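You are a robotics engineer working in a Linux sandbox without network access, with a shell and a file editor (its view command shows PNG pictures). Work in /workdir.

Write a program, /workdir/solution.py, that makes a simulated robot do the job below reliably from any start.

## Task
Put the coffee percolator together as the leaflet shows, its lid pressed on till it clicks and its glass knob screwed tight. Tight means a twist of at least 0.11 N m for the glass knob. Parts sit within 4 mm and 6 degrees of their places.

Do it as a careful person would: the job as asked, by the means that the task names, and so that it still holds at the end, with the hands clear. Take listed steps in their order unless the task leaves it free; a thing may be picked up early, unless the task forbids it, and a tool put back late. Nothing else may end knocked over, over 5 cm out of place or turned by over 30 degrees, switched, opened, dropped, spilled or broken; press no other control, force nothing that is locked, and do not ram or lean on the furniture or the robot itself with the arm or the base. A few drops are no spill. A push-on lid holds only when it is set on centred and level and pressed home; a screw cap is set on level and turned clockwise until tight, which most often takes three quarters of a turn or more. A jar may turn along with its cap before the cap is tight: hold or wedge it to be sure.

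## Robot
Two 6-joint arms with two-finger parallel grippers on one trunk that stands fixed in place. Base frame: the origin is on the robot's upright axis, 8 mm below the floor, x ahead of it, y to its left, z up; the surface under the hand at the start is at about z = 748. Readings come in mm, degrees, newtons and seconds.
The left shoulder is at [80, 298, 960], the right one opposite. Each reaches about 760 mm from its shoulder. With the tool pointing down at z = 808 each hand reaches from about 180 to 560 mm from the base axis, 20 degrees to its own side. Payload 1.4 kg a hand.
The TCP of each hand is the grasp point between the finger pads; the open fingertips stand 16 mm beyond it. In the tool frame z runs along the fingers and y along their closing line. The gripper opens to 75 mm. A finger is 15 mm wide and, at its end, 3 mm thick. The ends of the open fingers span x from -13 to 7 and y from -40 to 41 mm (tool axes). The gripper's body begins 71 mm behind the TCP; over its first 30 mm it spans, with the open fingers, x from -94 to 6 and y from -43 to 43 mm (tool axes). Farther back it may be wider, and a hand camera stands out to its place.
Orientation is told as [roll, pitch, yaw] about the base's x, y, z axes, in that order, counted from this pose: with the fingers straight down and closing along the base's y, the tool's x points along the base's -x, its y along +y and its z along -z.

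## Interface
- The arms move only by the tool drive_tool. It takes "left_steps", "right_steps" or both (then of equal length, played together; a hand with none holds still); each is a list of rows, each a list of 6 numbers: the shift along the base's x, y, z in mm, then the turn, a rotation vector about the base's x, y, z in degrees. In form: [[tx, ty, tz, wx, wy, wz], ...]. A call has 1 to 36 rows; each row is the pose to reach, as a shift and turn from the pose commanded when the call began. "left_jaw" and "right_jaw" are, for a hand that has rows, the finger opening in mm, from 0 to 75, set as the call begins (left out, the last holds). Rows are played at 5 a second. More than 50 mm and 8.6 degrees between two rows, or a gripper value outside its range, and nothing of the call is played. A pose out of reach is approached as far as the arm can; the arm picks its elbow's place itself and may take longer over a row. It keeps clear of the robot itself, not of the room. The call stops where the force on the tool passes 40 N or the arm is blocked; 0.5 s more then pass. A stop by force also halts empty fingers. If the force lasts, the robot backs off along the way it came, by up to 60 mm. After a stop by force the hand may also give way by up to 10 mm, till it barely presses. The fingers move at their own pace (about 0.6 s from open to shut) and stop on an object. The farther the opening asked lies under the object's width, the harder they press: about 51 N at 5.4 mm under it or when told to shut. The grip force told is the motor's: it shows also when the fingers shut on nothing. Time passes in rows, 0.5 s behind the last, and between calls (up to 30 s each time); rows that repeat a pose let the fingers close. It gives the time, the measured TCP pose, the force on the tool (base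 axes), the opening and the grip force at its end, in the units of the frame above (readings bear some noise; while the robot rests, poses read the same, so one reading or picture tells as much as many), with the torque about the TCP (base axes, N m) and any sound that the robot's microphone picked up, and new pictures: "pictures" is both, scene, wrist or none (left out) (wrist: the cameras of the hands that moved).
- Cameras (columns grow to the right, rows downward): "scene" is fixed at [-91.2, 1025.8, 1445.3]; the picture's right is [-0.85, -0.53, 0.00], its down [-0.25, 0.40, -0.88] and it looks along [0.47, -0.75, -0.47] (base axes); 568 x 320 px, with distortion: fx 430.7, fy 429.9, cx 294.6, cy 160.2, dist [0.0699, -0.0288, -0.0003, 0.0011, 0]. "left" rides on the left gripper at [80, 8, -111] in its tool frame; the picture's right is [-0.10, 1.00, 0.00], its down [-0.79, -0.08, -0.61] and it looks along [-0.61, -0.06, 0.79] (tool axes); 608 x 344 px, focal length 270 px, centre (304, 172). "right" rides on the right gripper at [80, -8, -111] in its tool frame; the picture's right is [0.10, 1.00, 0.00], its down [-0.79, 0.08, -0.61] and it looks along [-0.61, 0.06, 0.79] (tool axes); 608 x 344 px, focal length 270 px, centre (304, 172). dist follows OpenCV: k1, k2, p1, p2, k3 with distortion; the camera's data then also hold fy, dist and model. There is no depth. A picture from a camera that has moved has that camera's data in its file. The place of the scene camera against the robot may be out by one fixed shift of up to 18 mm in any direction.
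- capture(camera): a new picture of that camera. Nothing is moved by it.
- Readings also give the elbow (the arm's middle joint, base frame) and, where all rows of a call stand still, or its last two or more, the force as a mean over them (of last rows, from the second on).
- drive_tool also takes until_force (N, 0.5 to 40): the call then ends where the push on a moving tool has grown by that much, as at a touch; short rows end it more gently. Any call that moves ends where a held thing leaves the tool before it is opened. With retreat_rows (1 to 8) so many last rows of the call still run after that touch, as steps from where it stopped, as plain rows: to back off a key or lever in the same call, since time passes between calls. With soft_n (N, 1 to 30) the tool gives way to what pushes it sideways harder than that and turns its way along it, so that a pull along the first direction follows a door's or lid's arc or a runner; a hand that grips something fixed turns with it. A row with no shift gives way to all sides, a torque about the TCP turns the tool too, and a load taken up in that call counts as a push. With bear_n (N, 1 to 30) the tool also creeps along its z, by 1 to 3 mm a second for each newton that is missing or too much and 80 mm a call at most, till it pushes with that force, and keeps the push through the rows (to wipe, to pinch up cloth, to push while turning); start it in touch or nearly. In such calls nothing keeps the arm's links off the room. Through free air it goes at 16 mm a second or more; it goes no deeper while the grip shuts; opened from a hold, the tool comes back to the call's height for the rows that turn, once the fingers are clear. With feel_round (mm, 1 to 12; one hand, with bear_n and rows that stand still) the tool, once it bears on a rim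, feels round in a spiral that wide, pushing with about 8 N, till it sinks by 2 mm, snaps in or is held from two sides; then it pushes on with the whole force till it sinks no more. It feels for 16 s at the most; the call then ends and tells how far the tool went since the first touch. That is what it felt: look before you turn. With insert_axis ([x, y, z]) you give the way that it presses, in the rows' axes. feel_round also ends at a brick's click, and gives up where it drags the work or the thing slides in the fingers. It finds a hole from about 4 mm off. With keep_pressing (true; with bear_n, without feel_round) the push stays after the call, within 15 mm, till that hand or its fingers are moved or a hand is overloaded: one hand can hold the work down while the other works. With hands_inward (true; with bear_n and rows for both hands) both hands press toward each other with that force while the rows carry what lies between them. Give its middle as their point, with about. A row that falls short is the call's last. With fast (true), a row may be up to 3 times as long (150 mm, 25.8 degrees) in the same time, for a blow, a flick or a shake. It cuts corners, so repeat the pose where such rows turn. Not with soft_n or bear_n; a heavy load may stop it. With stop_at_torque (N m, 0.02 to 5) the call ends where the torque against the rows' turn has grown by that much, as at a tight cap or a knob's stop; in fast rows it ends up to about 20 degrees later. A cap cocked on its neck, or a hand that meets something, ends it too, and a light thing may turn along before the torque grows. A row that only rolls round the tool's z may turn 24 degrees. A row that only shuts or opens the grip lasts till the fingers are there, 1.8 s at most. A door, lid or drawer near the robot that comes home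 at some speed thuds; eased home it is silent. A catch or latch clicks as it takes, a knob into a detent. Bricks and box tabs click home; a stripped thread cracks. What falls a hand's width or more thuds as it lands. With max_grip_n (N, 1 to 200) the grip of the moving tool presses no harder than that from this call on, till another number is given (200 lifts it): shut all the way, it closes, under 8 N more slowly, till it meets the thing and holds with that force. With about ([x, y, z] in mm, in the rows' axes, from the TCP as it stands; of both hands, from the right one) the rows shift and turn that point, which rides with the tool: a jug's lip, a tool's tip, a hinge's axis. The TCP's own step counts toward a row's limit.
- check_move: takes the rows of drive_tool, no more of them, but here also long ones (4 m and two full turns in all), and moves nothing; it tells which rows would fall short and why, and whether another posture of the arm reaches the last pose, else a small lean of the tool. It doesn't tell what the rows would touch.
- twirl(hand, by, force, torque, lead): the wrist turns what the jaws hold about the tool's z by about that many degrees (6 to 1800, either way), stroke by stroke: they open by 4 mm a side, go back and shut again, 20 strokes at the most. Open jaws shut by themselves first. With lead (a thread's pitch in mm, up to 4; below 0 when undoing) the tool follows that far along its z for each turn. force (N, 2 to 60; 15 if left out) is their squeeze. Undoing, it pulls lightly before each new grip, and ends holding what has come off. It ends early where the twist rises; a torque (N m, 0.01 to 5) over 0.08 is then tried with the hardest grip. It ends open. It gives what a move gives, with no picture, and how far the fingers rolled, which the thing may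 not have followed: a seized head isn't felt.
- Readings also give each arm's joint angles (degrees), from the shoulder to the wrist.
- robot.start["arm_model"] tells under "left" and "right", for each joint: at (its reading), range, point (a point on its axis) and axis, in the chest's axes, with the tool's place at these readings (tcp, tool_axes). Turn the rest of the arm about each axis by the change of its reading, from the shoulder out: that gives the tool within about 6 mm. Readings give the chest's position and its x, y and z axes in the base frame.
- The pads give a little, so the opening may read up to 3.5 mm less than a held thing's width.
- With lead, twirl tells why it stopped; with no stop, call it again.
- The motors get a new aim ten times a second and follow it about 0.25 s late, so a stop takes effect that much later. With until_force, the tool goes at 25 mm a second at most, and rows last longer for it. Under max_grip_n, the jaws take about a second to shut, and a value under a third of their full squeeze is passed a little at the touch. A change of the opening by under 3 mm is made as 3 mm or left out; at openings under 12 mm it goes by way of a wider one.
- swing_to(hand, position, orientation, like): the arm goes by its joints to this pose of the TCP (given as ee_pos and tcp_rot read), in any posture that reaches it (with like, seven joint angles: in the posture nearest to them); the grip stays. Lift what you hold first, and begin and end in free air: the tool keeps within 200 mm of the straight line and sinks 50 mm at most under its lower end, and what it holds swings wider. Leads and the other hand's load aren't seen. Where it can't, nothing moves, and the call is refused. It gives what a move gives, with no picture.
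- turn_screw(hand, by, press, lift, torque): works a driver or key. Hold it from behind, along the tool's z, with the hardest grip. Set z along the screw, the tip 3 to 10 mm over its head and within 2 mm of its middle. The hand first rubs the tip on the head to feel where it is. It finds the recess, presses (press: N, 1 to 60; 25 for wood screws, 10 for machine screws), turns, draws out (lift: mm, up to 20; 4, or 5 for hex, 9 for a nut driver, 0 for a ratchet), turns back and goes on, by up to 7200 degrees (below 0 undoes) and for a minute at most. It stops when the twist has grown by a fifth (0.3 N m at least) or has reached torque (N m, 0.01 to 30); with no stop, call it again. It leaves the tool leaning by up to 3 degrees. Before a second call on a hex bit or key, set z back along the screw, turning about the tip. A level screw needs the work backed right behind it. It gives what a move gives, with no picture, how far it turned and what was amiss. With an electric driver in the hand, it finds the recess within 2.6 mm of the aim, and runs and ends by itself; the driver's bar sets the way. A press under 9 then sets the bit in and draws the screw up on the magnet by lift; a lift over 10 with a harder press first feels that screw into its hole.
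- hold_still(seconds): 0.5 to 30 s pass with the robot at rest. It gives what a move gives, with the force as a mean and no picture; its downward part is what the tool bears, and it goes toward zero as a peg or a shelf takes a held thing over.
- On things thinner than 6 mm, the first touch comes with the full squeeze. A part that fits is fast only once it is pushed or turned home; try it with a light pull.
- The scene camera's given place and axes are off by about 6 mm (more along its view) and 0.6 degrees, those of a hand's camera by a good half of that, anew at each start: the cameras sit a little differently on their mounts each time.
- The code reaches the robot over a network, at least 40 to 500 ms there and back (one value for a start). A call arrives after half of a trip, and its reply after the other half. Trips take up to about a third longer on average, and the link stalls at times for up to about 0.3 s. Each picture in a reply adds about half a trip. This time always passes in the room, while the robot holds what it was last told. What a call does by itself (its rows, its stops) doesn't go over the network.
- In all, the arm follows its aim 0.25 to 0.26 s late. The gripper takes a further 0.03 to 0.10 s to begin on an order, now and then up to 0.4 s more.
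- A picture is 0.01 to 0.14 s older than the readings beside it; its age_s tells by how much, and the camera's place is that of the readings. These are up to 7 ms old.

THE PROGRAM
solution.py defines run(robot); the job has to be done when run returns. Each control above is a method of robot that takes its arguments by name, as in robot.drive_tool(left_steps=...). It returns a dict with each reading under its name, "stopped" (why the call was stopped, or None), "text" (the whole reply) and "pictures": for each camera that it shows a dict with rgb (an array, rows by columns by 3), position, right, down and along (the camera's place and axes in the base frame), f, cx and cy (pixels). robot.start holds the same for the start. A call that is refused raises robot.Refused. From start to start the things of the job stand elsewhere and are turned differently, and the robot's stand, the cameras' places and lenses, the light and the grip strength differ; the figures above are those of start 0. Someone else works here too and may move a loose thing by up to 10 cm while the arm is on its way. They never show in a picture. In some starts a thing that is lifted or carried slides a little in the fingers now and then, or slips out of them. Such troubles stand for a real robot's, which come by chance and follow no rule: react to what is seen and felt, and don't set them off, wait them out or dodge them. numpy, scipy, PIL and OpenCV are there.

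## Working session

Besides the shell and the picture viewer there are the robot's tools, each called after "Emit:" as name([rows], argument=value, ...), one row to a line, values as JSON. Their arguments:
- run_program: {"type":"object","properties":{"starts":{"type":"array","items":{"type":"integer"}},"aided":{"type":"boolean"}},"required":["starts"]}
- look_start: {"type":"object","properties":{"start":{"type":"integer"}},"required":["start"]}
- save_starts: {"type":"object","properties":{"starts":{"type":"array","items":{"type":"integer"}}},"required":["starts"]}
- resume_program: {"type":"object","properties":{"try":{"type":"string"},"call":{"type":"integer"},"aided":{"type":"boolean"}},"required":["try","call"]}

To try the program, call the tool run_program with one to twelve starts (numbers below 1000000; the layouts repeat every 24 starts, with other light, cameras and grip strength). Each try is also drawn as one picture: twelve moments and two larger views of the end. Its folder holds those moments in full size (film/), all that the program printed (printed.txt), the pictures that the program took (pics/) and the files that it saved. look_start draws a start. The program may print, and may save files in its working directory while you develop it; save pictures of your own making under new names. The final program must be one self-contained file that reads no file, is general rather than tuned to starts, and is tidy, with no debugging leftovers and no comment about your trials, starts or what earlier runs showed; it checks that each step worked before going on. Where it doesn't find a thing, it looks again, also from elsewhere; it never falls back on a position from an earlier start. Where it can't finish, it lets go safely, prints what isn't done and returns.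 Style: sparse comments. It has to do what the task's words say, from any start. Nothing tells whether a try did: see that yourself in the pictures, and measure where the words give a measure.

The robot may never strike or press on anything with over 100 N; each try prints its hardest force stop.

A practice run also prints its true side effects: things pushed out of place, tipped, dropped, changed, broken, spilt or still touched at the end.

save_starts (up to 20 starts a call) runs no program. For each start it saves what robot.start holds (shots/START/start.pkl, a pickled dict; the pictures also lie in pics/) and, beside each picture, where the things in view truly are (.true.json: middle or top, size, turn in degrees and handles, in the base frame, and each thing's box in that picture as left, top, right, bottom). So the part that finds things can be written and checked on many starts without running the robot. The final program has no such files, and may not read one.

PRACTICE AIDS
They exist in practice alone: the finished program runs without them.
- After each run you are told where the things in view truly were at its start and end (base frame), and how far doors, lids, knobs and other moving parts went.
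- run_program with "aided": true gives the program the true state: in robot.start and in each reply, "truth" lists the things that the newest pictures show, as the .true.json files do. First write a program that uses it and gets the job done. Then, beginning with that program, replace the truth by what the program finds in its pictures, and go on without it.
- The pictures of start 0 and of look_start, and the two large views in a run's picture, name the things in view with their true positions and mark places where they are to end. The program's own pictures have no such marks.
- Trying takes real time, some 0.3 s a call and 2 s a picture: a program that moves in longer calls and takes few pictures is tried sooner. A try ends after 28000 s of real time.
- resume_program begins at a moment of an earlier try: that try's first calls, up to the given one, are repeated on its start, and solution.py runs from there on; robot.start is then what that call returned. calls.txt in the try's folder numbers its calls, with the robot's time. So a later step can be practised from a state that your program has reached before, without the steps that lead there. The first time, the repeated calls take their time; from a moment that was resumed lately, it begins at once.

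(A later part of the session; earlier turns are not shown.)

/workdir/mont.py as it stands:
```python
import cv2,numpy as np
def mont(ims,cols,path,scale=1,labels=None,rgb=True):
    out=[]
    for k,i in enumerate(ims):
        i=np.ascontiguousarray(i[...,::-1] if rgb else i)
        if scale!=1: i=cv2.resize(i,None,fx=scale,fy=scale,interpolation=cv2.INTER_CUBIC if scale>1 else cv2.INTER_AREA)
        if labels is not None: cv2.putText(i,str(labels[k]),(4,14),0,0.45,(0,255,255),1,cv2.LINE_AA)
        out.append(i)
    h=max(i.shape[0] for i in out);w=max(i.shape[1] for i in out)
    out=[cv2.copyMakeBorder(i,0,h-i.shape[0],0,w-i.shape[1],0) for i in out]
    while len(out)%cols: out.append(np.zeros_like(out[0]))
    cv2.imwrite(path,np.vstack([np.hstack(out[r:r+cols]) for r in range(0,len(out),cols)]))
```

```bash
cd /workdir && ./L 038_start59 | head -110
```

```text
table 744.05 handle 171 ([641.0,-52.0,820.0],[745.0,895.0],yaw,171.0,tilt,0)
== ck 28 pot 39.3
rearrange? pot 478.9 0.99
pot right cost 0.99 pitch 45.0 h 128 t 39.3
#1 pick [(.78,414)] [0.22 -1.15 3.21] [38.44 4.78 -35.72]
#2 pick [(.77,414 .59,373)] [0.34 -1.12 3.3 ] [-0.85 -0.29 0.37]
 grip 4.2 59.2
 stand 193.27 [570. -90. 758.05] -28.51 2
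#3 confirm [(.78,419)] [3.72 0.05 2.63] ([564.0,-82.0,820.0],[745.0,895.0],yaw,146.0,tilt,0)
== ck 43 stem 82.4
stem right cost 1.54 pitch 48.0 h 128 t 82.4
#4 pick [(.74,120)] [2.2 2.53 1.1 ] [35.73 28.28 -33.65]
#5 pick [(.8,140)] [3.95 0.83 0.71] [1.48 -1.88 -0.58]
#6 pick [(.8,140 .8,138)] [3.82 0.75 0.82] [0.13 -0.21 -0.47]
 grip 7.0 51.9
== ck 59 over pot 110.0
#7#8 held stem [-3.3 -4. 169.8] t0.9 [(.86,110 .75,298 .78,139)] T[-2. -4.6 168. ] t1 
== ck 70 settle 122.2
#9#10 seat stem [-0.4 1. 3.9] t0.0 [(.77,46 .8,28)] T[-1. 0.4 4. ] t0 
== ck 75 spring 129.1
rearrange? basket 154.79 0.0
basket left cost 0.0 pitch 24.0 h 18 t 129.1
#11 pick [(.6,438)] [2.47 2.84 3.3 ] [26.1 -3.84 -45.9 ]
#12 pick [(.61,438 .65,434)] [2.34 3.04 3.34] [-0.1 -0.18 0.26]
 grip 14.0 36.0
 stand 101.63 [470. 50. 758.05] 9.6 1
#13 confirm [(.66,442)] [0.76 0.51 2.06] ([463.0,49.0,765.0],[745.0,785.0],yaw,-98.0,tilt,0)
rearrange? spring 1211.46 48.26
spring left cost 48.26 pitch 56.25 h 9 t 161.7
 aside -5.5 [-27.92 -85.48 10. ]
#14 pick [(.81,46 .81,49)] [5.24 4.21 4.47] [52.48 -13.07 -17.88]
SETBACK a move was refused (row 1 steps farther than a row can; nothing moved)
table 743.76 handle 144 ([564.0,-82.0,820.0],[745.0,895.0],yaw,146.0,tilt,0)
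== ck 135 spring 230.1
rearrange? spring 1211.2 48.36
spring left cost 48.36 pitch 56.25 h 9 t 230.1
 aside -5.5 [-28.21 -85.39 10. ]
#15 pick [(.78,46 .71,47)] [8.73 4.59 2.89] [56.29 -6.99 -19.3 ]
#16 pick [(.76,46 .72,47 .77,52)] [8.93 4.79 3.22] [0.94 -0.28 -0.26]
 grip 0.0 30.5
SETBACK the fingers missed the spring
table 743.75 handle 144 ([564.0,-82.0,820.0],[745.0,895.0],yaw,146.0,tilt,0)
== ck 176 spring 305.7
rearrange? spring 1208.03 43.91
spring left cost 43.91 pitch 55.5 h 9 t 305.7
 aside -5.5 [-28.12 -85.42 10. ]
#17 pick [(.71,46 .66,47)] [8.23 4.22 4.43] [52.8 -7.6 -27.96]
SETBACK a pose is out of reach
table 743.61 handle 144 ([564.0,-82.0,820.0],[745.0,895.0],yaw,146.0,tilt,0)
== ck 206 spring 362.7
rearrange? spring 1207.83 43.45
spring left cost 43.45 pitch 55.5 h 9 t 362.7
 aside -5.5 [-27.76 -85.54 10. ]
#18 pick [(.77,46 .63,52)] [0.17 0.45 4.71] [48.64 -11.72 -18.83]
#19 pick [(.77,46 .62,52 .56,52)] [0.58 0.51 4.63] [0.8 0.22 -0.81]
 grip 13.2 15.0
 stand 35.5 [370. 10. 757.61] -69.03 3
#20 confirm [(.83,52)] [0.22 -0.77 -0.17] ([371.0,5.0,755.0],[745.0,765.0],yaw,-16.0,tilt,0)
spring right cost 4.14 pitch 33.0 h 9 t 420.7
 aside -5.5 [51.94 -73.28 10. ]
#21 pick [(.87,37 .79,51)] [-2.34 -1.41 1.91] [4.24 29.69 -42.36]
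#22 pick [(.84,37 .78,51 .69,69)] [-1.86 -1.53 1.68] [0.92 0.14 0.24]
 grip 14.0 15.3
 !stopped 250 stopped in row 9 (right hand): the held thing left the tool; the commanded pose is now the measured one
 ! 250 heard: thud,thud
SETBACK stopped in row 9 (right hand): the held thing left the tool; the commanded pose is now the measured one
table 743.7 handle 144 ([564.0,-82.0,820.0],[745.0,895.0],yaw,146.0,tilt,0)
== ck 278 spring 495.3
== ck 278 settle 495.3
#23#24 seat stem [-0.7 0.9 4.2] t0.0 [(.78,52 .79,28)] T[-1. 0.4 4. ] t0 
== ck 283 basket 512.0
basket right cost 4.49 pitch 36.0 h 18 t 512.0
#25 pick [(.61,443)] [2.84 1.94 0.79] [29.07 24.25 -44.64]
#26 pick [(.61,444 .61,410)] [2.11 1.44 1.17] [-1.55 -0.94 0.92]
#27 pick [(.61,441 .56,411)] [3.16 1.83 0.89] [0.86 -0.48 0.07]
 grip 14.0 33.5
== ck 305 over pot 548.0
#28#29 held bask [-0.6 -7.2 187.7] t0.4 [(.83,145 .66,377 .72,308 .8,190)] T[-2. -7.6 189. ] t0 T[-1. 0.4 4. ] t0
#30#31 held bask [-1.6 2.4 165.3] t0.2 [(.83,240 .66,380 .76,276 .83,191)] T[-2. 2.4 166. ] t0 T[-1. 0.4 4. ] t0
#32#33 held bask [-1.1 2. 166.8] t0.4 [(.81,227 .66,380 .77,277 .83,192)] T[-2. 1.4 167. ] t0 T[-1. 0.4 4. ] t0
#34#35 held bask [-0.1 0.9 167.1] t0.5 [(.82,224 .65,380 .76,277 .83,192)] T[-1. 0.4 167. ] t1 T[-1. 0.4 4. ] t0
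#36#37 held bask [-2.1 0.1 147.8] t1.9 [(.8,270 .64,379 .8,278 .82,186)] T[-2. 0.4 146. ] t2 T[-2. 0.4 4. ] t0
== ck 325 settle 564.9
#38#39 seat bask [-1. 1.1 88.4] t0.5 [(.27,269 .31,92)] T[-1. 0.4 70. ] t0 
#40#41 seat bask [-2.1 3.5 72.8] t6.3 [(.49,204 .82,52)] T[-1. 0.4 70. ] t0 
#42#43 seat bask [0.2 0.9 115.1] t4.9 [(.33,416 .57,195)] T[-1. 0.4 70. ] t0 
#44#45 seat bask [-2.3 4.2 117.2] t5.4 [(.36,425 .56,200)] T[-1. 0.4 70. ] t0 
#46#47 seat bask [-2.1 2. 117.8] t5.2 [(.33,427 .44,200)] T[-1. 0.4 70. ] t0 
SETBACK the basket is not to be seen in its place
table 743.61 handle 144 ([564.0,-82.0,820.0],[745.0,895.0],yaw,146.0,tilt,0)
== ck 356 basket 611.3
== ck 356 settle 611.3
#48#49 seat bask [0.6 1.1 89.9] t0.7 [(.29,284 .36,97)] T[-1. 0.4 70. ] t0 
#50#51 seat bask [-1.9 4. 72.7] t6.8 [(.51,203 .81,49)] T[-1. 0.4 70. ] t0 
#52#53 seat bask [-1.5 1.1 115.2] t5.1 [(.35,415 .5,195)] T[-1. 0.4 70. ] t0 
#54#55 seat bask [-1.2 3.6 116.2] t5.6 [(.32,422 .52,197)] T[-1. 0.4 70. ] t0 
#56#57 seat bask [-3.4 3. 117.9] t6.4 [(.36,427 .36,199)] T[-1. 0.4 70. ] t0 
SETBACK the basket is not to be seen in its place
table 743.53 handle 147 ([564.0,-82.0,820.0],[745.0,895.0],yaw,146.0,tilt,0)
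== ck 387 basket 669.3
== ck 387 settle 669.3
#58#59 seat bask [-1.2 1.3 89.7] t0.1 [(.25,275 .34,96)] T[-1. 0.4 70. ] t0 
#60#61 seat bask [-0.1 1.6 112.3] t2.4 [(.3,408 .35,198)] T[-1. 0.4 70. ] t0 
#62#63 seat bask [-1.9 2.8 115.8] t4.0 [(.33,416 .5,199)] T[-1. 0.4 70. ] t0 
#64#65 seat bask [-1.9 3.9 116.7] t6.0 [(.35,423 .48,198)] T[-1. 0.4 70. ] t0 
#66#67 seat bask [-2.6 4.1 117.3] t5.9 [(.35,425 .41,199)] T[-1. 0.4 70. ] t0 
SETBACK the basket is not to be seen in its place
table 743.45 handle 144 ([564.0,-82.0,820.0],[745.0,895.0],yaw,146.0,tilt,0)
== ck 418 basket 722.9
== ck 418 settle 722.9
```

```bash
cd /workdir && cat dev/sh.py && python3 dev/sh.py 038_start12 13-18 z && cat dev/spring.py && cat dev/lib.py
```

```text
import sys,glob,cv2;sys.path.insert(0,'/workdir')
from mont import mont
d=sorted(glob.glob('/workdir/runs/'+sys.argv[1]))[-1]
ids=[]
for a in sys.argv[2].split(','):
    b=a.split('-');ids+=range(int(b[0]),int(b[-1])+1)
F=[f for i in ids for f in glob.glob(d+'/my/%03d_*'%i)]
mode=sys.argv[3] if len(sys.argv)>3 else 'c'
ims=[cv2.imread(f) for f in F];lab=[f.split('/')[-1][:-4] for f in F]
if mode=='f': mont(ims,2,'/workdir/pics/m.png',.5,lab,False)
elif mode=='z': mont([i[208:,348:868] for i in ims],min(3,len(ims)),'/workdir/pics/m.png',1,lab,False)
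else: mont([i[168:,348:868] for i in ims],min(5,len(ims)),'/workdir/pics/m.png',.6,lab,False)
from dev.lib import *
import dev.lib as M
shape=globals()[sys.argv[1]];N=int(sys.argv[2])
allE=[]
for run in sorted(os.path.basename(d) for p in sys.argv[3:] for d in glob.glob('/workdir/runs/'+p)):
    for call,tag,clock in cks(run):
        if tag!='over pot': continue
        job=replay(run,call,clock)
        if job.hold.shape is not shape: continue
        E=[];out=direction(bearing(job.pot_foot-job.hold.arm.root));side=np.cross(UP,out);Q=[]
        for k in range(N):
            R=job.body.robot.replies
            if len(R)<2 or job.hold.arm.name not in R[0]['pictures']: break
            job.body.reply=R[0]
            if not job.hold.firm: break
            try: pot,held=job.see_held()
            except Setback as e: print(e);break
            t=true_rel(job.body.reply,shape);rel=inv(pot.X)@held.X
            c=apply(rel,shape.height/2*UP);e=np.r_[c[:2],rel[2,3]]-t[0];E.append([e@out,e@side,e[2],tilt(rel)-t[1]]);Q=qs(LAST[-1])
        E=np.array(E);allE.append(E)
        print(run,'p%.0f'%tilt(job.hold.arm.tool@DOWNWARD),'out',E[:,0].round(1),'side %.1f z %.1f'%(E[:,1].mean(),E[:,2].mean()),Q[1::2])
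        break
E=np.vstack(allE);print('mean',E.mean(0),'sd',E.std(0))
import os
os.environ['OPENBLAS_NUM_THREADS']='1'
import glob,pickle,sys,time
sys.path.insert(0,'/workdir')
from mont import mont
for _f in sorted(glob.glob('/workdir/mod/*.py')): exec(compile(open(_f).read(),_f,'exec'))
cv2.setNumThreads(1)
np.set_printoptions(precision=2,suppress=True,linewidth=190)
NAMES={'percolator pot':POT,'pump stem':STEM,'stem spring':SPRING,'coffee basket':BASKET,'mesh filter':FILTER,'spreader plate':PLATE,'percolator lid':LID,'seal ring':RING,'glass knob':KNOB}
def truths(replies):
    T={}
    for r in replies:
        for t in r.get('truth') or []:
            if t['name'] in NAMES:
                s=NAMES[t['name']];T[s]=pose(np.r_[t['centre'][:2],t['foot_top_z'][0]]-direction(t['yaw'])*12*(s is POT),(0,0,t['yaw']))
    return T
def draw(v,things,scale=1,gamma=1):
    im=cv2.resize((255*(v.rgb/255)**gamma).astype('u1'),None,fx=scale,fy=scale,interpolation=cv2.INTER_CUBIC)
    for t in things:
        Z=inv(v.X)@t.X;eye=inv(Z)[:3,3];P,_=t.shape.edges(eye,4*norm(eye)/v.f/scale**.5);x=apply(Z,P);uv=v.project(x);ok=v.clear[v.index(uv)]&(x[:,2]>20)
        for o in things:
            if o is not t: I=inv(o.X)@t.X;ok&=~o.shape.hides(apply(I,P),apply(I,eye))
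        for q in (uv[ok]+.5)*scale-.5: cv2.circle(im,tuple(np.round(q*4).astype(int)),2,(0,255,0),-1,cv2.LINE_AA,2)
    return im
def log(*a): pass
def say(*a): print(*[round(float(x),2) if isinstance(x,float) else x for x in a])
def load(run):
    f=open(sorted(glob.glob(f'/workdir/runs/{run}/log.pkl'))[-1],'rb');L=[]
    try:
        while 1: L.append(pickle.load(f))
    except (EOFError,pickle.UnpicklingError): return L
def views_of(run):
    V=[]
    L=[l for l in load(run) if l[0]=='view']
    first={h:[l for l in L if l[1]==h][0][2] for h in('left','right')}
    for l in L:
        A=[Limb(h,first[h]) for h in('left','right')]
        for a,s in zip(A,l[3]): a.errors,a.mount,a.table_tint=s
        k=l[1]=='right';v=View(l[2],A[k],A[1-k]);v.table=l[4];v.reply=l[2];v.clock=l[2]['clock']
        v.T={NAMES[t['name']]:t for t in l[2].get('truth') or [] if t['name'] in NAMES};V.append(v)
    return V
def tfoot(t,s): return np.r_[t['centre'][:2],t['foot_top_z'][0]]-direction(t['yaw'])*13*(s is POT)
def rzmap(pairs,R,Z0,Z1,step=.25,arc=100,scale=3):
    rs=np.arange(1,R,step);zs=np.arange(Z1,Z0,-step);M=np.zeros((len(zs),len(rs)));N=M+1e-9
    for v,t in pairs:
        Z=inv(v.X)@t.X;eye=inv(Z)[:3,3]
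        gx,gy=(cv2.Sobel(v.image,-1,*o,scale=1/8)/v.light[...,None] for o in((1,0),(0,1)))
        for a in bearing(eye)+np.linspace(-arc,arc,41):
            P=rs[None,:,None]*direction(a)+zs[:,None,None]*UP
            uv=v.project(apply(Z,P));n=unit(v.project(apply(Z,P+.1*direction(a+90)))-uv)
            g=[cv2.remap(x,uv.astype('f4'),None,cv2.INTER_CUBIC) for x in(gx,gy)]
            e=norm(g[0]*n[...,1:]-g[1]*n[...,:1],axis=2)-1.5*norm(g[0]*n[...,:1]+g[1]*n[...,1:],axis=2)
            ok=v.clear[v.index(uv)];M+=np.sign(e)*np.sqrt(abs(e))*ok;N=N+ok
    M=M/(N+5);im=cv2.applyColorMap((np.clip(M/M.max(),0,1)**1.5*255).astype('u1'),cv2.COLORMAP_INFERNO)[...,::-1]
    im=np.ascontiguousarray(cv2.resize(im,None,fx=scale,fy=scale));k=scale/step
    for z in range(int(Z0//5+1)*5,int(Z1),5): cv2.putText(im,str(z),(6,int((Z1-z)*k)+4),0,.35,(255,255,255));cv2.line(im,(0,int((Z1-z)*k)),(5,int((Z1-z)*k)),(255,255,255))
    for r in range(5,int(R),5): cv2.putText(im,str(r),(int((r-1)*k)-5,16),0,.35,(255,255,255));cv2.line(im,(int((r-1)*k),0),(int((r-1)*k),5),(255,255,255))
    cv2.polylines(im,[np.array([((r-1)*k+1,(Z1-z)*k+1) for r,z in pairs[0][1].shape.profile]).astype('i4')],True,(0,255,255))
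    return im
def pot_in(v,closed=False,cover=()):
    f=tfoot(v.T[POT],POT);p=Thing(CLOSED_POT if closed else POT,pose(f),(3,3,3,.4,.4,1),False,150)
    seek([v],p,cover);S=fit([v],[p],0,cover,slack=.01)
    return p,quality(S,p),p.top-150*UP-f
def true_thing(v,s,d=0): return Thing(s,pose(np.array(v.T[s]['centre'])-s.height/2*UP+d),(.3,.3,.3,2,2,1),False,s.height/2)
class FakeRobot:
    Refused=KeyError
    def __init__(s,replies): s.replies=list(replies);s.start=s.replies[0]
    def capture(s,camera):
        r=s.replies.pop(0);assert camera in r['pictures'];return r
def called(*a): pass
def show(*a): pass
def report(*a): LAST[:]=a
def checkpoint(*a): pass
def qs(found): return [(round(float(s.quality),2),s.count) for s in found]
LAST=[]
def cks(run):
    out=[]
    for line in open(f'/workdir/runs/{run}/log.txt'):
        if line.startswith('== ck'):
            w=line.split();out.append((int(w[2]),' '.join(w[3:-1]),float(w[-1])))
    return out
_LOGS={}
def replay(run,call,clock):
    if run not in _LOGS: _LOGS.clear();_LOGS[run]=[l for l in load(run) if l[0]=='view']
    L=_LOGS[run]
    R=[l[2] for l in L if l[2]['clock']>=clock] or [L[-1][2]]
    body=Body(FakeRobot(R))
    class U(pickle.Unpickler):
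        def persistent_load(s,k): return body if k=='BODY' else globals()[{'_A':'Assembler'}.get(k,k)]
    return U(open(f'/workdir/runs/{run}/ck_{call}.pkl','rb')).load()
def true_rel(reply,shape):
    T={NAMES[t['name']]:t for t in reply.get('truth') or [] if t['name'] in NAMES}
    if POT not in T or shape not in T: return None
    f=lambda t:np.r_[t['centre'][:2],t['foot_top_z'][0]]
    return f(T[shape])-f(T[POT])+13.3*direction(T[POT]['yaw']),T[shape]['tilt']
```

View /workdir/pics/m.png

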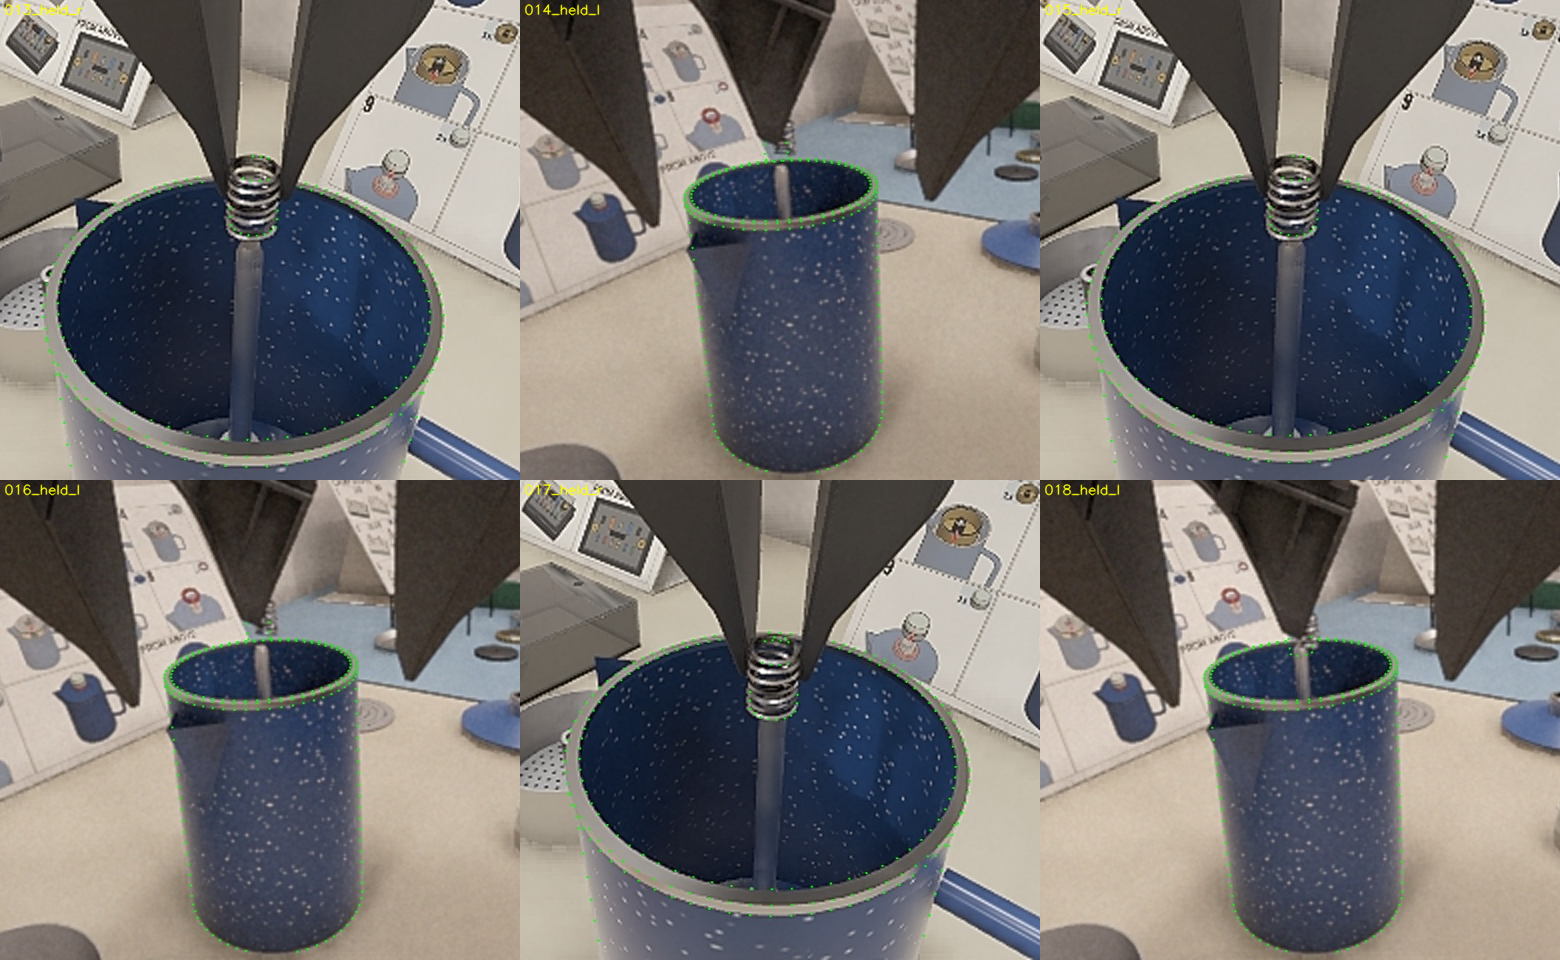

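```bash
cd /workdir && cat mod/30_see.py mod/10_shapes.py
```

```text
# ---------------------------------------------------------------- seeing

def ramp(x, low, high):
    return np.clip((x - low) / (high - low), 0, 1)


@dataclass(eq=False)
class Station:
    """Where a picture was taken from: joint readings, a correction of the tool's pose, and how large that may be."""
    arm: Limb
    q: np.ndarray
    fix: np.ndarray = field(default_factory=lambda: np.zeros(6))
    slack: tuple = (0.5, 0.5, 0.5, 0.1, 0.1, 0.1)

    def frames(self):
        return chain(self.arm.side, self.q, self.arm.errors)

    def camera(self):
        return self.frames()[6] @ motion(self.fix) @ self.arm.mount


class View:
    """A hand camera's picture."""

    def __init__(self, reply, arm, other):
        picture = reply["pictures"][arm.name]
        self.rgb, self.f = picture["rgb"], picture["f"]
        self.centre = np.array([picture["cx"], picture["cy"]]) - 0.5
        self.arm, self.opening = arm, reply[arm.name + "_opening"]
        self.station = Station(arm, solve_joints(arm.side, camera_pose(picture) @ inv(arm.told_mount))[0])
        self.other = Station(other, other.read_joints(reply))
        self.other_opening = reply[other.name + "_opening"]
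        rgb = self.rgb.astype("f4")
        grey = rgb.mean(2, keepdims=True)
        self.image = cv2.GaussianBlur(2 * rgb - grey, (0, 0), 0.5)
        self.light = cv2.GaussianBlur(grey, (0, 0), 3) + 20
        self.update()

    def update(self):
        self.X = self.station.camera()
        beside = inv(self.X) @ self.other.frames()[6]
        self.clear = self.uncovered([apply(inv(self.arm.mount), piece) for piece in hand_pieces(self.opening)[:-1]], 3)
        self.clear &= self.uncovered([apply(beside, piece) for piece in hand_pieces(self.other_opening) + list(CAMERA_PIECES)], 1)
        self.clear = np.pad(self.clear[4:-4, 4:-4], 4)

    def uncovered(self, pieces, margin):
        covered = np.zeros(self.rgb.shape[:2], "u1")
        for piece in pieces:
            if piece[:, 2].min() > 5:
                cv2.fillConvexPoly(covered, cv2.convexHull(self.project(piece).round().astype("i4")), 1)
        return cv2.dilate(covered, np.ones((2 * margin + 1,) * 2, "u1")) == 0

    @property
    def tool(self):
        return self.X @ inv(self.arm.mount)

    def shift(self, by):
        """Takes the picture to have been made that far from where the readings say, and only roughly there."""
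        self.station.fix[:3] += by @ self.tool[:3, :3]
        self.station.slack = (5, 5, 5, 0.3, 0.3, 0.3)
        self.update()

    def project(self, points):
        return self.centre + self.f * points[..., :2] / np.maximum(points[..., 2:], 1)

    def pixels(self, points):
        return self.project(apply(inv(self.X), points))

    def index(self, uv):
        rows, columns = self.clear.shape
        return np.clip(uv[..., 1] + 0.5, 0, rows - 1).astype(int), np.clip(uv[..., 0] + 0.5, 0, columns - 1).astype(int)

    def without(self, things):
        """The clear pixels that none of these things covers."""
        hulls = [apply(inv(self.X) @ thing.X, thing.shape.hull).reshape(-1, 18, 3) for thing in things]
        return self.clear & self.uncovered([pair for rings in hulls for pair in np.hstack([rings[:-1], rings[1:]])], 2)

    def tint(self):
        """Warmth, greenness and brightness."""
        r, g, b = np.log(cv2.GaussianBlur(self.rgb.astype("f4"), (0, 0), 0.9) + 6).transpose(2, 0, 1)
        return np.dstack([r - b, g - (r + b) / 2, (r + g + b) / 3])

    @cached_property
    def layers(self):
        """Edge strength in eight directions, then how well each of the parts' colours fits."""
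        smooth = cv2.GaussianBlur(self.image, (0, 0), 0.6)
        gx, gy = (cv2.Sobel(smooth, -1, *order, scale=1 / 8) / self.light[..., None] for order in ((1, 0), (0, 1)))
        xx, yy, xy = (cv2.GaussianBlur(p.mean(2), (0, 0), 0.7) for p in (gx * gx, gy * gy, gx * gy))
        total = xx + yy + 0.014 ** 2
        edges = [np.maximum(((xx - yy) * np.cos(a) + 2 * xy * np.sin(a)) / total, 0) ** 2 for a in np.arange(8) * np.pi / 4]
        edges = [e - cv2.blur(e, (21, 21)) for e in edges]
        return (np.array(edges + self.colours()) * 127).astype("i1")

    def colours(self):
        warm, green, bright = cv2.split(self.tint() - self.arm.table_tint)
        rough = np.sqrt(cv2.GaussianBlur((bright - cv2.GaussianBlur(bright, (0, 0), 3)) ** 2, (0, 0), 1.5))
        blue = ramp(-warm, 0.2, 0.4) * ramp(-green, 0.03, 0.06)
        gold = ramp(warm, 0.15, 0.3) * ramp(green, 0.01, 0.05)
        red = ramp(warm, 0.1, 0.3) * ramp(-green, 0.06, 0.14)
        grey = ramp(-warm, 0.03, 0.08) * ramp(warm, -0.32, -0.24) * ramp(bright, -1.3, -0.9)
        wire = ramp(-abs(warm + 0.05), -0.2, -0.12) * ramp(rough, 0.02, 0.06) * ramp(bright, -1.1, -0.7)
        table = ramp(-abs(warm - 0.01), -0.075, -0.045) * ramp(-abs(green), -0.03, -0.018) * ramp(bright, -0.7, -0.5)
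        return [blue, gold, red, grey, wire, table * ramp(-rough, -0.08, -0.04)]

    def on_plane(self, height):
        """Where each pixel's ray meets a level plane."""
        rows, columns = self.clear.shape
        uv = grid(np.arange(rows), np.arange(columns))[:, ::-1]
        rays = np.c_[(uv - self.centre) / self.f, np.ones(len(uv))] @ self.X[:3, :3].T
        reach = (height - self.X[2, 3]) / np.minimum(rays[:, 2:], -1e-3)
        return (self.X[:3, 3] + rays * reach).reshape(rows, columns, 3)

    def match(self, Z, points, tangents, sigma, contrast=0.04):
        """Ties model edges, placed by Z in the camera's frame, to the nearest edges of the picture."""
        x = apply(Z, points)
        uv = self.project(x)
        along = unit(self.project(apply(Z, points + 0.1 * tangents)) - uv)
        normal = along[:, ::-1] * (1, -1)
        offsets = span(round(12 * sigma) / 4 + 0.75, 0.25)
        lines = uv[:, None] + normal[:, None] * offsets[:, None]
        values = sum(cv2.remap(self.image, (lines + along[:, None] * k).astype("f4"), None, cv2.INTER_LINEAR,
                               borderMode=cv2.BORDER_REPLICATE) for k in (-1.5, -0.5, 0.5, 1.5)) / 4
        slope = norm(values[:, 4:] - values[:, :-4], axis=2) / 3 ** 0.5 / self.light[self.index(uv)][:, None]
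        before, middle, after, offsets = slope[:, :-2], slope[:, 1:-1], slope[:, 2:], offsets[3:-3]
        merit = (middle > before) * (middle >= after) * middle ** 2 / (middle ** 2 + contrast ** 2)
        merit *= np.exp(-0.5 * (offsets / sigma) ** 2)
        best = np.arange(len(uv)), merit.argmax(1)
        bend = np.minimum(before[best] - 2 * middle[best] + after[best], -1e-6)
        gap = offsets[best[1]] + np.clip(0.125 * (before[best] - after[best]) / bend, -0.2, 0.2)
        pull = np.c_[normal, -(normal * x[:, :2]).sum(1) / x[:, 2]] * (self.f / x[:, 2:]) @ Z[:3, :3]
        J = np.c_[pull, np.cross(points, pull) * RAD]
        weight = merit[best] / (1 + merit[best].sum() / 30) / max(sigma, 0.8) ** 2
        return Sighting(self.station, Z, J.T @ (J * weight[:, None]), J.T @ (weight * gap), merit[best].mean(), len(uv))

    def shows(self, thing, points, others):
        Z = inv(self.X) @ thing.X
        x = apply(Z, points)
        seen = self.clear[self.index(self.project(x))] & (x[:, 2] > 20)
        for other in others:
            if other is not thing and seen.any():
                seen[seen] = ~other.shape.hides(apply(inv(other.X) @ thing.X, points[seen]), (inv(other.X) @ self.X)[:3, 3])
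        return seen

    def outline(self, thing, others):
        eye = (inv(thing.X) @ self.X)[:3, 3]
        points, tangents = thing.shape.edges(eye, 2.5 * norm(eye - thing.shape.height * UP) / self.f)
        seen = self.shows(thing, points, others)
        return points[seen], tangents[seen], seen.mean()

    def sight(self, thing, sigma, others=()):
        points, tangents, share = self.outline(thing, others)
        if len(points) < 8:
            return None
        sighting = self.match(inv(self.X) @ thing.X, points, tangents, sigma)
        sighting.thing, sighting.share = thing, share
        ray = points.mean(0) - inv(sighting.Z)[:3, 3]
        sighting.loosen(np.r_[ray, 0, 0, 0] * thing.shape.rough / norm(points.std(0)))
        return sighting

    def rater(self, thing, others):
        """A function that rates changes of the thing's pose by the edges and colour in the picture."""
        Z = inv(self.X) @ thing.X
        points, tangents, _ = self.outline(thing, others)
        points, tangents = (a[::1 + len(points) // 160] for a in (points, tangents))
        slant = bearing(self.project(apply(Z, points + 0.1 * tangents)) - self.project(apply(Z, points)))
        skin = thing.shape.skin
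        skin = skin[self.shows(thing, skin, others) & ~thing.shape.hides(skin, inv(Z)[:3, 3])]
        layer = np.r_[np.round(slant / 22.5 + 4).astype(int) % 8, np.full(len(skin), thing.shape.colour)]
        weights = np.r_[np.full(len(points), 1 / (len(points) + 20)), np.full(len(skin), 0.15 / (len(skin) + 5))]
        spots = np.c_[np.vstack([points, skin]), np.ones(len(layer))].astype("f4")

        def rate(changes):
            rows, columns = self.index(self.project(spots @ (Z @ changes)[:, :3].transpose(0, 2, 1).astype("f4")))
            return (self.layers[layer, rows, columns] * self.clear[rows, columns]) @ weights / 127
        return rate

    def votes(self, shape, places, clear):
        """For an upright shape at each place: sums and counts of its edges, its colour and table around it."""
        sums = np.zeros((2, 3, len(places)))
        into = inv(self.X).astype("f4")
        middle = apply(into, places + shape.height / 2 * UP)
        margin = self.f * shape.radius / np.maximum(middle[:, 2:], 1)
        near = (middle[:, 2] > 50) & (norm(middle, axis=1) < 620) & (abs(self.project(middle) - self.centre) < self.centre + margin).all(1)
        eye = self.X[:3, 3] - places
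        bins = (norm(eye[:, :2], axis=1) // 30) * 100 + np.clip(eye[:, 2] // 30, 0, 99)
        for key in np.unique(bins[near]):
            chosen = np.flatnonzero(near & (bins == key))
            points, tangents, skin, around = shape.pattern(key // 100 * 30 + 15, key % 100 * 30 + 15)
            facing = bearing(eye[chosen])
            axes = np.stack([direction(facing), direction(facing + 90), np.tile(UP, (len(chosen), 1))], 1) @ into[:3, :3].T
            origin = apply(into, places[chosen])[:, None]
            uv = self.project(origin + points @ axes)
            slant = bearing(self.project(origin + (points + 0.1 * tangents) @ axes) - uv)
            groups = ((uv, np.round(slant / 22.5 + 4).astype(int) % 8), (self.project(origin + skin @ axes), shape.colour),
                      (self.project(origin + around @ axes), TABLE))
            for k, (spots, layer) in enumerate(groups):
                rows, columns = self.index(spots)
                seen = clear[rows, columns] / max(rows.shape[1], 1)
                sums[:, k, chosen] = (self.layers[layer, rows, columns] * seen).sum(1) / 127, seen.sum(1)
        return sums * np.minimum(330 / norm(middle, axis=1), 1) ** 2


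@dataclass(eq=False)
class Sighting:
    """The normal equations of a thing's pose in one picture, about the pose Z."""
    station: Station
    Z: np.ndarray
    H: np.ndarray
    b: np.ndarray
    quality: float
    count: int
    thing: Thing = None
    share: float = 1.0
    misfit: float = 0.0

    def loosen(self, error):
        """Allows for an error of the pose of about this size and direction."""
        pull = self.H @ error
        self.H, self.b = self.H - np.outer(pull, pull) / (1 + pull @ error), self.b - pull * (self.b @ error) / (1 + pull @ error)


def adjust(sightings, table, arms=(), slack=1.0, doubt=np.inf):
    """One least-squares step for the things, the stations and the given arms. Returns the table's height."""
    things, stations = (list(dict.fromkeys(getattr(s, key) for s in sightings)) for key in ("thing", "station"))
    slots, size = {}, 1
    for block in things + stations + list(arms):
        width = 42 if block in arms else 6
        slots[block], size = np.arange(size, size + width), size + width
    H, b = np.zeros((size, size)), np.zeros(size)

    def add(where, J, weight, pull):
        H[np.ix_(where, where)] += J.T @ weight @ J
        b[where] += J.T @ pull

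    H[0, 0] = 1e-3 if arms else 1e9
    for thing in things:
        if thing.on_table:
            thing.expected[2, 3] = table
        weight = inv(thing.spread @ thing.spread.T)
        J = np.c_[np.eye(6), [0, 0, -thing.on_table, 0, 0, 0]]
        add(np.r_[slots[thing], 0], J, weight, weight @ twist(inv(thing.X) @ thing.expected))
    for station in stations:
        weight = np.diag((np.array(station.slack) * slack) ** -2)
        add(slots[station], np.eye(6), weight, -weight @ station.fix)
    for arm in arms:
        add(slots[arm], np.eye(42), LINK_ERROR_WEIGHTS, -LINK_ERROR_WEIGHTS @ arm.errors)
    frames = {station: station.frames() for station in stations}
    for s in sightings:
        station, links = s.station, frames[s.station]
        error = twist(inv(links[6] @ motion(station.fix) @ station.arm.mount @ s.Z) @ s.thing.X)
        pull = s.b - s.H @ error
        s.misfit = pull @ np.linalg.solve(s.H + 1e-3 * np.eye(6), pull) + norm(station.fix / station.slack / slack) ** 2
        where, J = [slots[s.thing], slots[station]], [np.eye(6), -carry(links[6], s.thing.X)]
        if station.arm in arms:
            where.append(slots[station.arm])
            J += [-carry(link, s.thing.X) for link in links]
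        trust = 1 / (1 + s.misfit / doubt)
        add(np.concatenate(where), np.hstack(J), s.H * trust, pull * trust)
    step = np.linalg.solve(H, b)
    for thing in things:
        thing.X = thing.X @ motion(step[slots[thing]])
    for station in stations:
        station.fix = station.fix + step[slots[station]]
    for arm in arms:
        arm.errors = arm.errors + step[slots[arm]]
    return table + step[0]


def fit(views, things, table, others=(), sigmas=(2, 1.5, 1, 0.8, 0.8), slack=1.0):
    """Draws the things onto their edges in the views."""
    sightings = []
    for sigma in sigmas:
        sightings = [s for view in views for thing in things if (s := view.sight(thing, sigma, [*things, *others]))]
        adjust(sightings, table, slack=slack)
        for view in views:
            view.X = view.station.camera()
    return sightings


def seek(views, thing, others=()):
    """Moves the thing to its best pose within its slack, by sampling ever closer round the best ones."""
    raters = [view.rater(thing, others) for view in views]
    random = np.random.default_rng(0)
    steps = random.normal(size=(3000, 6)) * random.uniform(0.2, 1.4, (3000, 1))
    for spread in (0.3, 0.15, 0.08, 0):
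        steps[:, 5] = 0
        moves = steps * thing.slack
        changes = np.tile(np.eye(4), (len(steps), 1, 1))
        changes[:, :3, :3] = Rotation.from_rotvec(moves[:, 3:], degrees=True).as_matrix()
        changes[:, :3, 3] = moves[:, :3] + thing.pivot * (UP - changes[:, :3, 2])
        scores = np.mean([rate(changes) for rate in raters], 0) - 0.008 * (steps ** 2).sum(1)
        best = steps[np.argsort(-scores)[:50]]
        steps = np.vstack([best, np.repeat(best, 24, 0) + spread * random.normal(size=(1200, 6)) * random.random((1200, 6))])
    thing.X = thing.X @ changes[scores.argmax()]


def quality(sightings, thing):
    own = [s for s in sightings if s.thing is thing]
    return sum(s.quality * s.count for s in own) / (sum(s.count for s in own) + 3)


def fit_mount(views):
    """Finds where a camera truly sits on its hand, from the outline of the fingers."""
    arm = views[0].arm
    given = inv(arm.mount)
    Z = given
    ends = list(zip(FINGER_EDGE[:-1], FINGER_EDGE[1:], (10, 8, 8, 6, 8, 1, 3, 8, 10, 14, 14)))
    points = np.vstack([a + (np.arange(n)[:, None] + 0.5) / n * (b - a) for a, b, n in ends])
    tangents = np.vstack([np.tile(unit(b - a), (n, 1)) for a, b, n in ends])
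    J = carry(np.eye(4), arm.mount)
    weight = J.T @ np.diag(np.array([3, 3, 3, 0.3, 0.3, 0.3]) ** -2.0) @ J
    for sigma in (10, 8, 6, 4, 3, 2, 2, 1.5, 1, 1, 0.8):
        found = [view.match(Z, (points + (0, view.opening / 2, 0)) * flip, tangents * flip, sigma, 0.2)
                 for view in views for flip in ((1, 1, 1), (1, -1, 1))]
        pull = sum(s.b for s in found) + weight @ twist(inv(Z) @ given)
        Z = Z @ motion(np.linalg.solve(sum(s.H for s in found) + weight, pull))
    arm.mount = inv(Z)


def fit_table_tint(views, table):
    """The commonest warm tint in the middle of the work area is the table's."""
    samples = []
    for view in views:
        inside = (abs(view.on_plane(table)[..., :2] - (480, 20)) < (190, 240)).all(2)
        samples.append(view.tint()[inside & view.clear])
    samples = np.vstack(samples)
    samples = samples[(samples[:, 0] > -0.05) & (samples[:, 2] > np.percentile(samples[:, 2], 90) - 0.5)]
    tint = np.median(samples, 0)
    for width in (0.1, 0.05, 0.03):
        tint = np.median(samples[abs(samples[:, 0] - tint[0]) < width], 0)
    views[0].arm.table_tint = tint


def likeness(views, shape, places, others=()):
    """How well an upright shape at each of the places fits the views, from 0 to about 1."""
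    sums, counts = sum(view.votes(shape, places, view.without(others)) for view in views)
    edges, colour, around = np.maximum(sums, 0) / (counts + 0.15)
    return 2 * edges * (0.05 + 0.95 * colour) * (0.3 + 0.7 * around)


def likely_places(views, shape, places):
    """Those places at which at least one view, and a fair share of all, shows the shape's colour."""
    hits, seen = np.zeros((2, len(places)))
    for view in views:
        at = view.index(view.pixels(places + shape.skin.mean(0)))
        size = int(shape.radius * 1.3) | 1
        hits += view.clear[at] & (cv2.blur(view.layers[shape.colour].astype("u1"), (size, size))[at] > 15)
        seen += view.clear[at]
    return places[hits > 0.3 * seen]


def peaks(places, scores, count, apart):
    found = []
    scores = scores.copy()
    while len(found) < count and len(scores) and scores.max() > 0:
        found.append(places[scores.argmax()])
        scores[norm(places - found[-1], axis=1) < apart] = 0
    return found


# ---------------------------------------------------------------- the parts

BLUE, GOLD, RED, GREY, WIRE, TABLE = range(8, 14)
POT_HEIGHT = 150.0


@dataclass(eq=False)
class Shape:
    """A solid of revolution. Rims, walls, faces and brows (rims seen only in outline) index its (r, z) profile."""
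    name: str
    profile: np.ndarray
    rims: tuple
    walls: tuple
    faces: tuple
    colour: int
    brows: tuple = ()
    rough: float = 0.05

    def __post_init__(self):
        self.profile = np.array(self.profile, float)
        self.radius, self.height = self.profile.max(0)

    def hides(self, points, eye):
        length = norm(eye - points, axis=1, keepdims=True)
        ray = (eye - points) / length
        r, z = self.profile.T
        dr, dz = (np.roll(self.profile, -1, 0) - self.profile).T
        dz = np.where(abs(dz) < 1e-3, 1e-3, dz)
        r0, r1 = r + dr / dz * (points[:, 2:] - z), dr / dz * ray[:, 2:]
        a = (ray[:, :2] ** 2).sum(1, keepdims=True) - r1 * r1
        b = (points[:, :2] * ray[:, :2]).sum(1, keepdims=True) - r0 * r1
        c = (points[:, :2] ** 2).sum(1, keepdims=True) - r0 * r0
        disc = b * b - a * c
        hidden = np.zeros(len(points), bool)
        for sign in (-1, 1):
            t = (-b + sign * np.sqrt(np.maximum(disc, 0))) / (a + 1e-12)
            s = (points[:, 2:] + t * ray[:, 2:] - z) / dz
            hidden |= ((disc > 0) & (t > 0.5) & (t < length) & (s >= 0) & (s <= 1)).any(1)
        return hidden

    def edges(self, eye, step):
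        """Points and tangents of the edges that are seen from the eye."""
        points, tangents = [], []
        for i in self.rims + self.brows:
            r, z = self.profile[i]
            n = int(np.clip(2 * np.pi * r / step, 8, 160))
            angle = bearing(eye) + (np.arange(n) + 0.5) * 360 / n
            if i in self.brows:
                facing = [dz * (direction(angle) @ eye - r) > dr * (eye[2] - z) for dr, dz in np.diff(self.profile[i - 1:i + 2], axis=0)]
                angle = angle[facing[0] != facing[1]]
            points.append(r * direction(angle) + z * UP)
            tangents.append(direction(angle + 90))
        away = norm(eye[:2]) + 1e-6
        for i in self.walls:
            (r, z), (dr, dz) = self.profile[i], self.profile[i + 1] - self.profile[i]
            cosine = (r + dr / dz * (eye[2] - z)) / away
            if abs(cosine) < 1:
                n = int(np.clip(np.hypot(dr, dz) * away / norm(eye) / step, 1, 40))
                s = (np.arange(n)[:, None] + 0.5) / n
                for sign in (-1, 1):
                    out = direction(bearing(eye) + sign * np.arccos(cosine) / RAD)
                    points.append((r + s * dr) * out + (z + s * dz) * UP)
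                    tangents.append(np.tile(unit(dr * out + dz * UP), (n, 1)))
        points, tangents = np.vstack(points), np.vstack(tangents)
        seen = ~self.hides(points, eye)
        return points[seen], tangents[seen]

    @cached_property
    def skin(self):
        spots = [self.profile[i] * (1 - s) + self.profile[i + 1] * s for i in self.faces for s in (0.3, 0.7)]
        return np.vstack([r * direction(np.arange(0, 360, 30) + 15 * k) + z * UP for k, (r, z) in enumerate(spots)])

    @cached_property
    def hull(self):
        return np.vstack([r * direction(np.arange(0, 360, 20)) + z * UP for r, z in self.profile])

    @lru_cache(maxsize=4000)
    def pattern(self, away, above):
        """Edges, coloured spots and surrounding table as seen from a camera at (away, 0, above)."""
        eye = np.array([away, 0.0, above])
        around = (self.radius + 8) * direction(np.arange(0, 360, 24))
        step = np.clip(self.radius / 5, 2, 10)
        return *self.edges(eye, step), self.skin[~self.hides(self.skin, eye)], around[~self.hides(around, eye)]


POT = Shape("pot", [(0, 0), (55, 0), (55, 146.7), (56, 146.7), (56, 150), (52.4, 150), (52.4, 90), (52.4, 3), (0, 3)],
            (1, 3, 4, 5), (1,), (1, 5), BLUE)
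STEM = Shape("stem", [(0, 0), (34, 1), (22, 8), (3.9, 12), (3.9, 63), (7.2, 63), (7.2, 66), (3.9, 66), (3.9, 154.5),
                      (2, 157), (0, 157)], (1, 5, 6, 9), (3, 7, 8), (1, 2), GREY)
SPRING = Shape("spring", [(5.1, 1.3), (6.6, 1.3), (6.6, 18.7), (5.1, 18.7)], (1, 2), (1,), (1, 2), WIRE, rough=0.4)
BASKET = Shape("basket", [(4.5, 0), (44.5, 0), (44.5, 40), (43.1, 40), (43.1, 2), (7.3, 2), (7.3, 39.5), (4.5, 39.5)],
               (1, 2, 3, 6, 7), (1, 5), (3, 4), GREY)
FILTER = Shape("filter", [(8, 0), (38, 0), (38, 30.3), (39.5, 30.3), (39.5, 33), (36.5, 33), (36.5, 2), (10.8, 2),
                          (10.8, 33), (8, 33)], (1, 3, 4, 5, 7, 8), (1, 7), (1, 5, 6), GOLD)
PLATE = Shape("plate", [(4.3, 0), (45.3, 0), (45.3, 3), (10.7, 3), (10.7, 14), (4.3, 14)], (1, 2, 3, 4, 5), (3,), (2,), GREY)
LID = Shape("lid", [(51.5, 0), (51.5, 8), (56.3, 8), (56.3, 10.2), (22, 20.5), (13, 20.5), (13, 36), (11, 38), (8.7, 38.2), (8.7, 18)],
            (0, 3, 7, 8), (5,), (3,), BLUE)
CLOSED_POT = Shape("pot", [*POT.profile[:5], *(LID.profile[2:] + (0, 142)), (0, 160)], (1, 3, 6, 10, 11), (1, 8), (1, 6), BLUE)
RING = Shape("seal ring", [(14.1, 0), (20.3, 0), (20.3, 8), (14.1, 8)], (0, 1, 2, 3), (1,), (1, 2), RED)
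KNOB = Shape("knob", [(0, 0), (20.4, 0.6), (20.5, 13.3), (19.6, 14), (19.4, 22.5), (16.5, 27.5), (9, 30.5), (0, 31)],
             (1, 2), (1, 3, 4, 5), (3, 4, 5), GREY, (4, 5, 6))
PARTS = (STEM, SPRING, BASKET, FILTER, PLATE, LID, RING, KNOB)


@dataclass(eq=False)
class Thing:
    """A part at a pose, with the pose expected of it and how far it may lie from that."""
    shape: Shape
    X: np.ndarray
    slack: tuple = (60, 60, 0.2, 0.1, 0.1, 1)
    on_table: bool = True
    pivot: float = 0.0

    def __post_init__(self):
        self.expected = self.X.copy()

    @property
    def spread(self):
        return carry(pose(self.pivot * UP), np.eye(4)) * self.slack

    @property
    def foot(self):
        return self.X[:3, 3]

    @property
    def top(self):
        return apply(self.X, self.shape.height * UP)
```

```bash
cd /workdir && for d in runs/0[23]*; do n=$(basename $d); [ -f $d/log.txt ] && ./L $n | awk -v n=$n '/ cost .* pitch/{p=$1" "$2" p"$6} / grip /{g=$2} /== ck/{c=$4" "$5} /!stopped/{print n, p, "grip",g, "ck",c, $0}' | cut -c1-150; done; ls -d runs/0[23]* | wc -l; ls runs | sed 's/_.*//' | uniq -c | tail -12
```

```text
027_start22 seal ring ppitch grip 40.6 ck settle 589.9  !stopped 434 stopped in row 4 (left hand): the held thing left the tool; the commanded pose is
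029_start8 basket left p24.0 grip 13.8 ck basket 181.4  !stopped 118 stopped in row 5 (left hand): the held thing left the tool; the commanded pose is
031_start20 filter right p24.0 grip 21.7 ck filter 386.9  !stopped 279 stopped in row 9 (left hand): the arm was blocked (arm near the other arm); the
031_start20 filter right p24.0 grip 21.7 ck filter 458.0  !stopped 320 stopped in row 9 (left hand): the arm was blocked (arm near the other arm); the
031_start20 filter right p24.0 grip 21.7 ck filter 525.8  !stopped 368 stopped in row 9 (left hand): the arm was blocked (arm near the other arm); the
031_start20 filter right p24.0 grip 21.7 ck filter 603.0  !stopped 411 stopped in row 9 (left hand): the arm was blocked (arm near the other arm); the
031_start59 spring left p55.5 grip 14.0 ck spring 141.6  !stopped 128 stopped in row 2 (left hand): the force on the tool passed its limit at 58 N (th
031_start64 seal ring ppitch grip 40.3 ck settle 438.1  !stopped 388 stopped in row 4 (left hand): the held thing left the tool; the commanded pose is
035_start3 plate right p46.5 grip 19.4 ck plate 392.0  !stopped 269 stopped in row 6 (right hand): the held thing left the tool; the commanded pose is
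035_start4 knob right p33.0 grip 39.1 ck over pot  !stopped 460 stopped in row 3 (right hand): the force on the tool passed its limit at 45 N (the rea
035_start69 spring right p24.0 grip 13.6 ck over pot  !stopped 128 stopped in row 1 (right hand): the held thing left the tool; the commanded pose is 
038_start4 spring right p33.0 grip 13.9 ck spring 186.3  !stopped 98 stopped in row 9 (right hand): the held thing left the tool; the commanded pose i
038_start59 spring right p33.0 grip 14.0 ck spring 362.7  !stopped 250 stopped in row 9 (right hand): the held thing left the tool; the commanded pose
038_start69 basket left p24.0 grip 14.2 ck basket 267.6  !stopped 176 stopped in row 7 (left hand): the held thing left the tool; the commanded pose i
038_start69 plate right p24.0 grip 20.8 ck plate 466.4  !stopped 320 stopped in row 6 (right hand): the held thing left the tool; the commanded pose i
47
      3 027
      4 028
      3 029
      1 030
      8 031
      1 032
      1 033
      1 034
      8 035
      1 036
      1 037
      8 038
```

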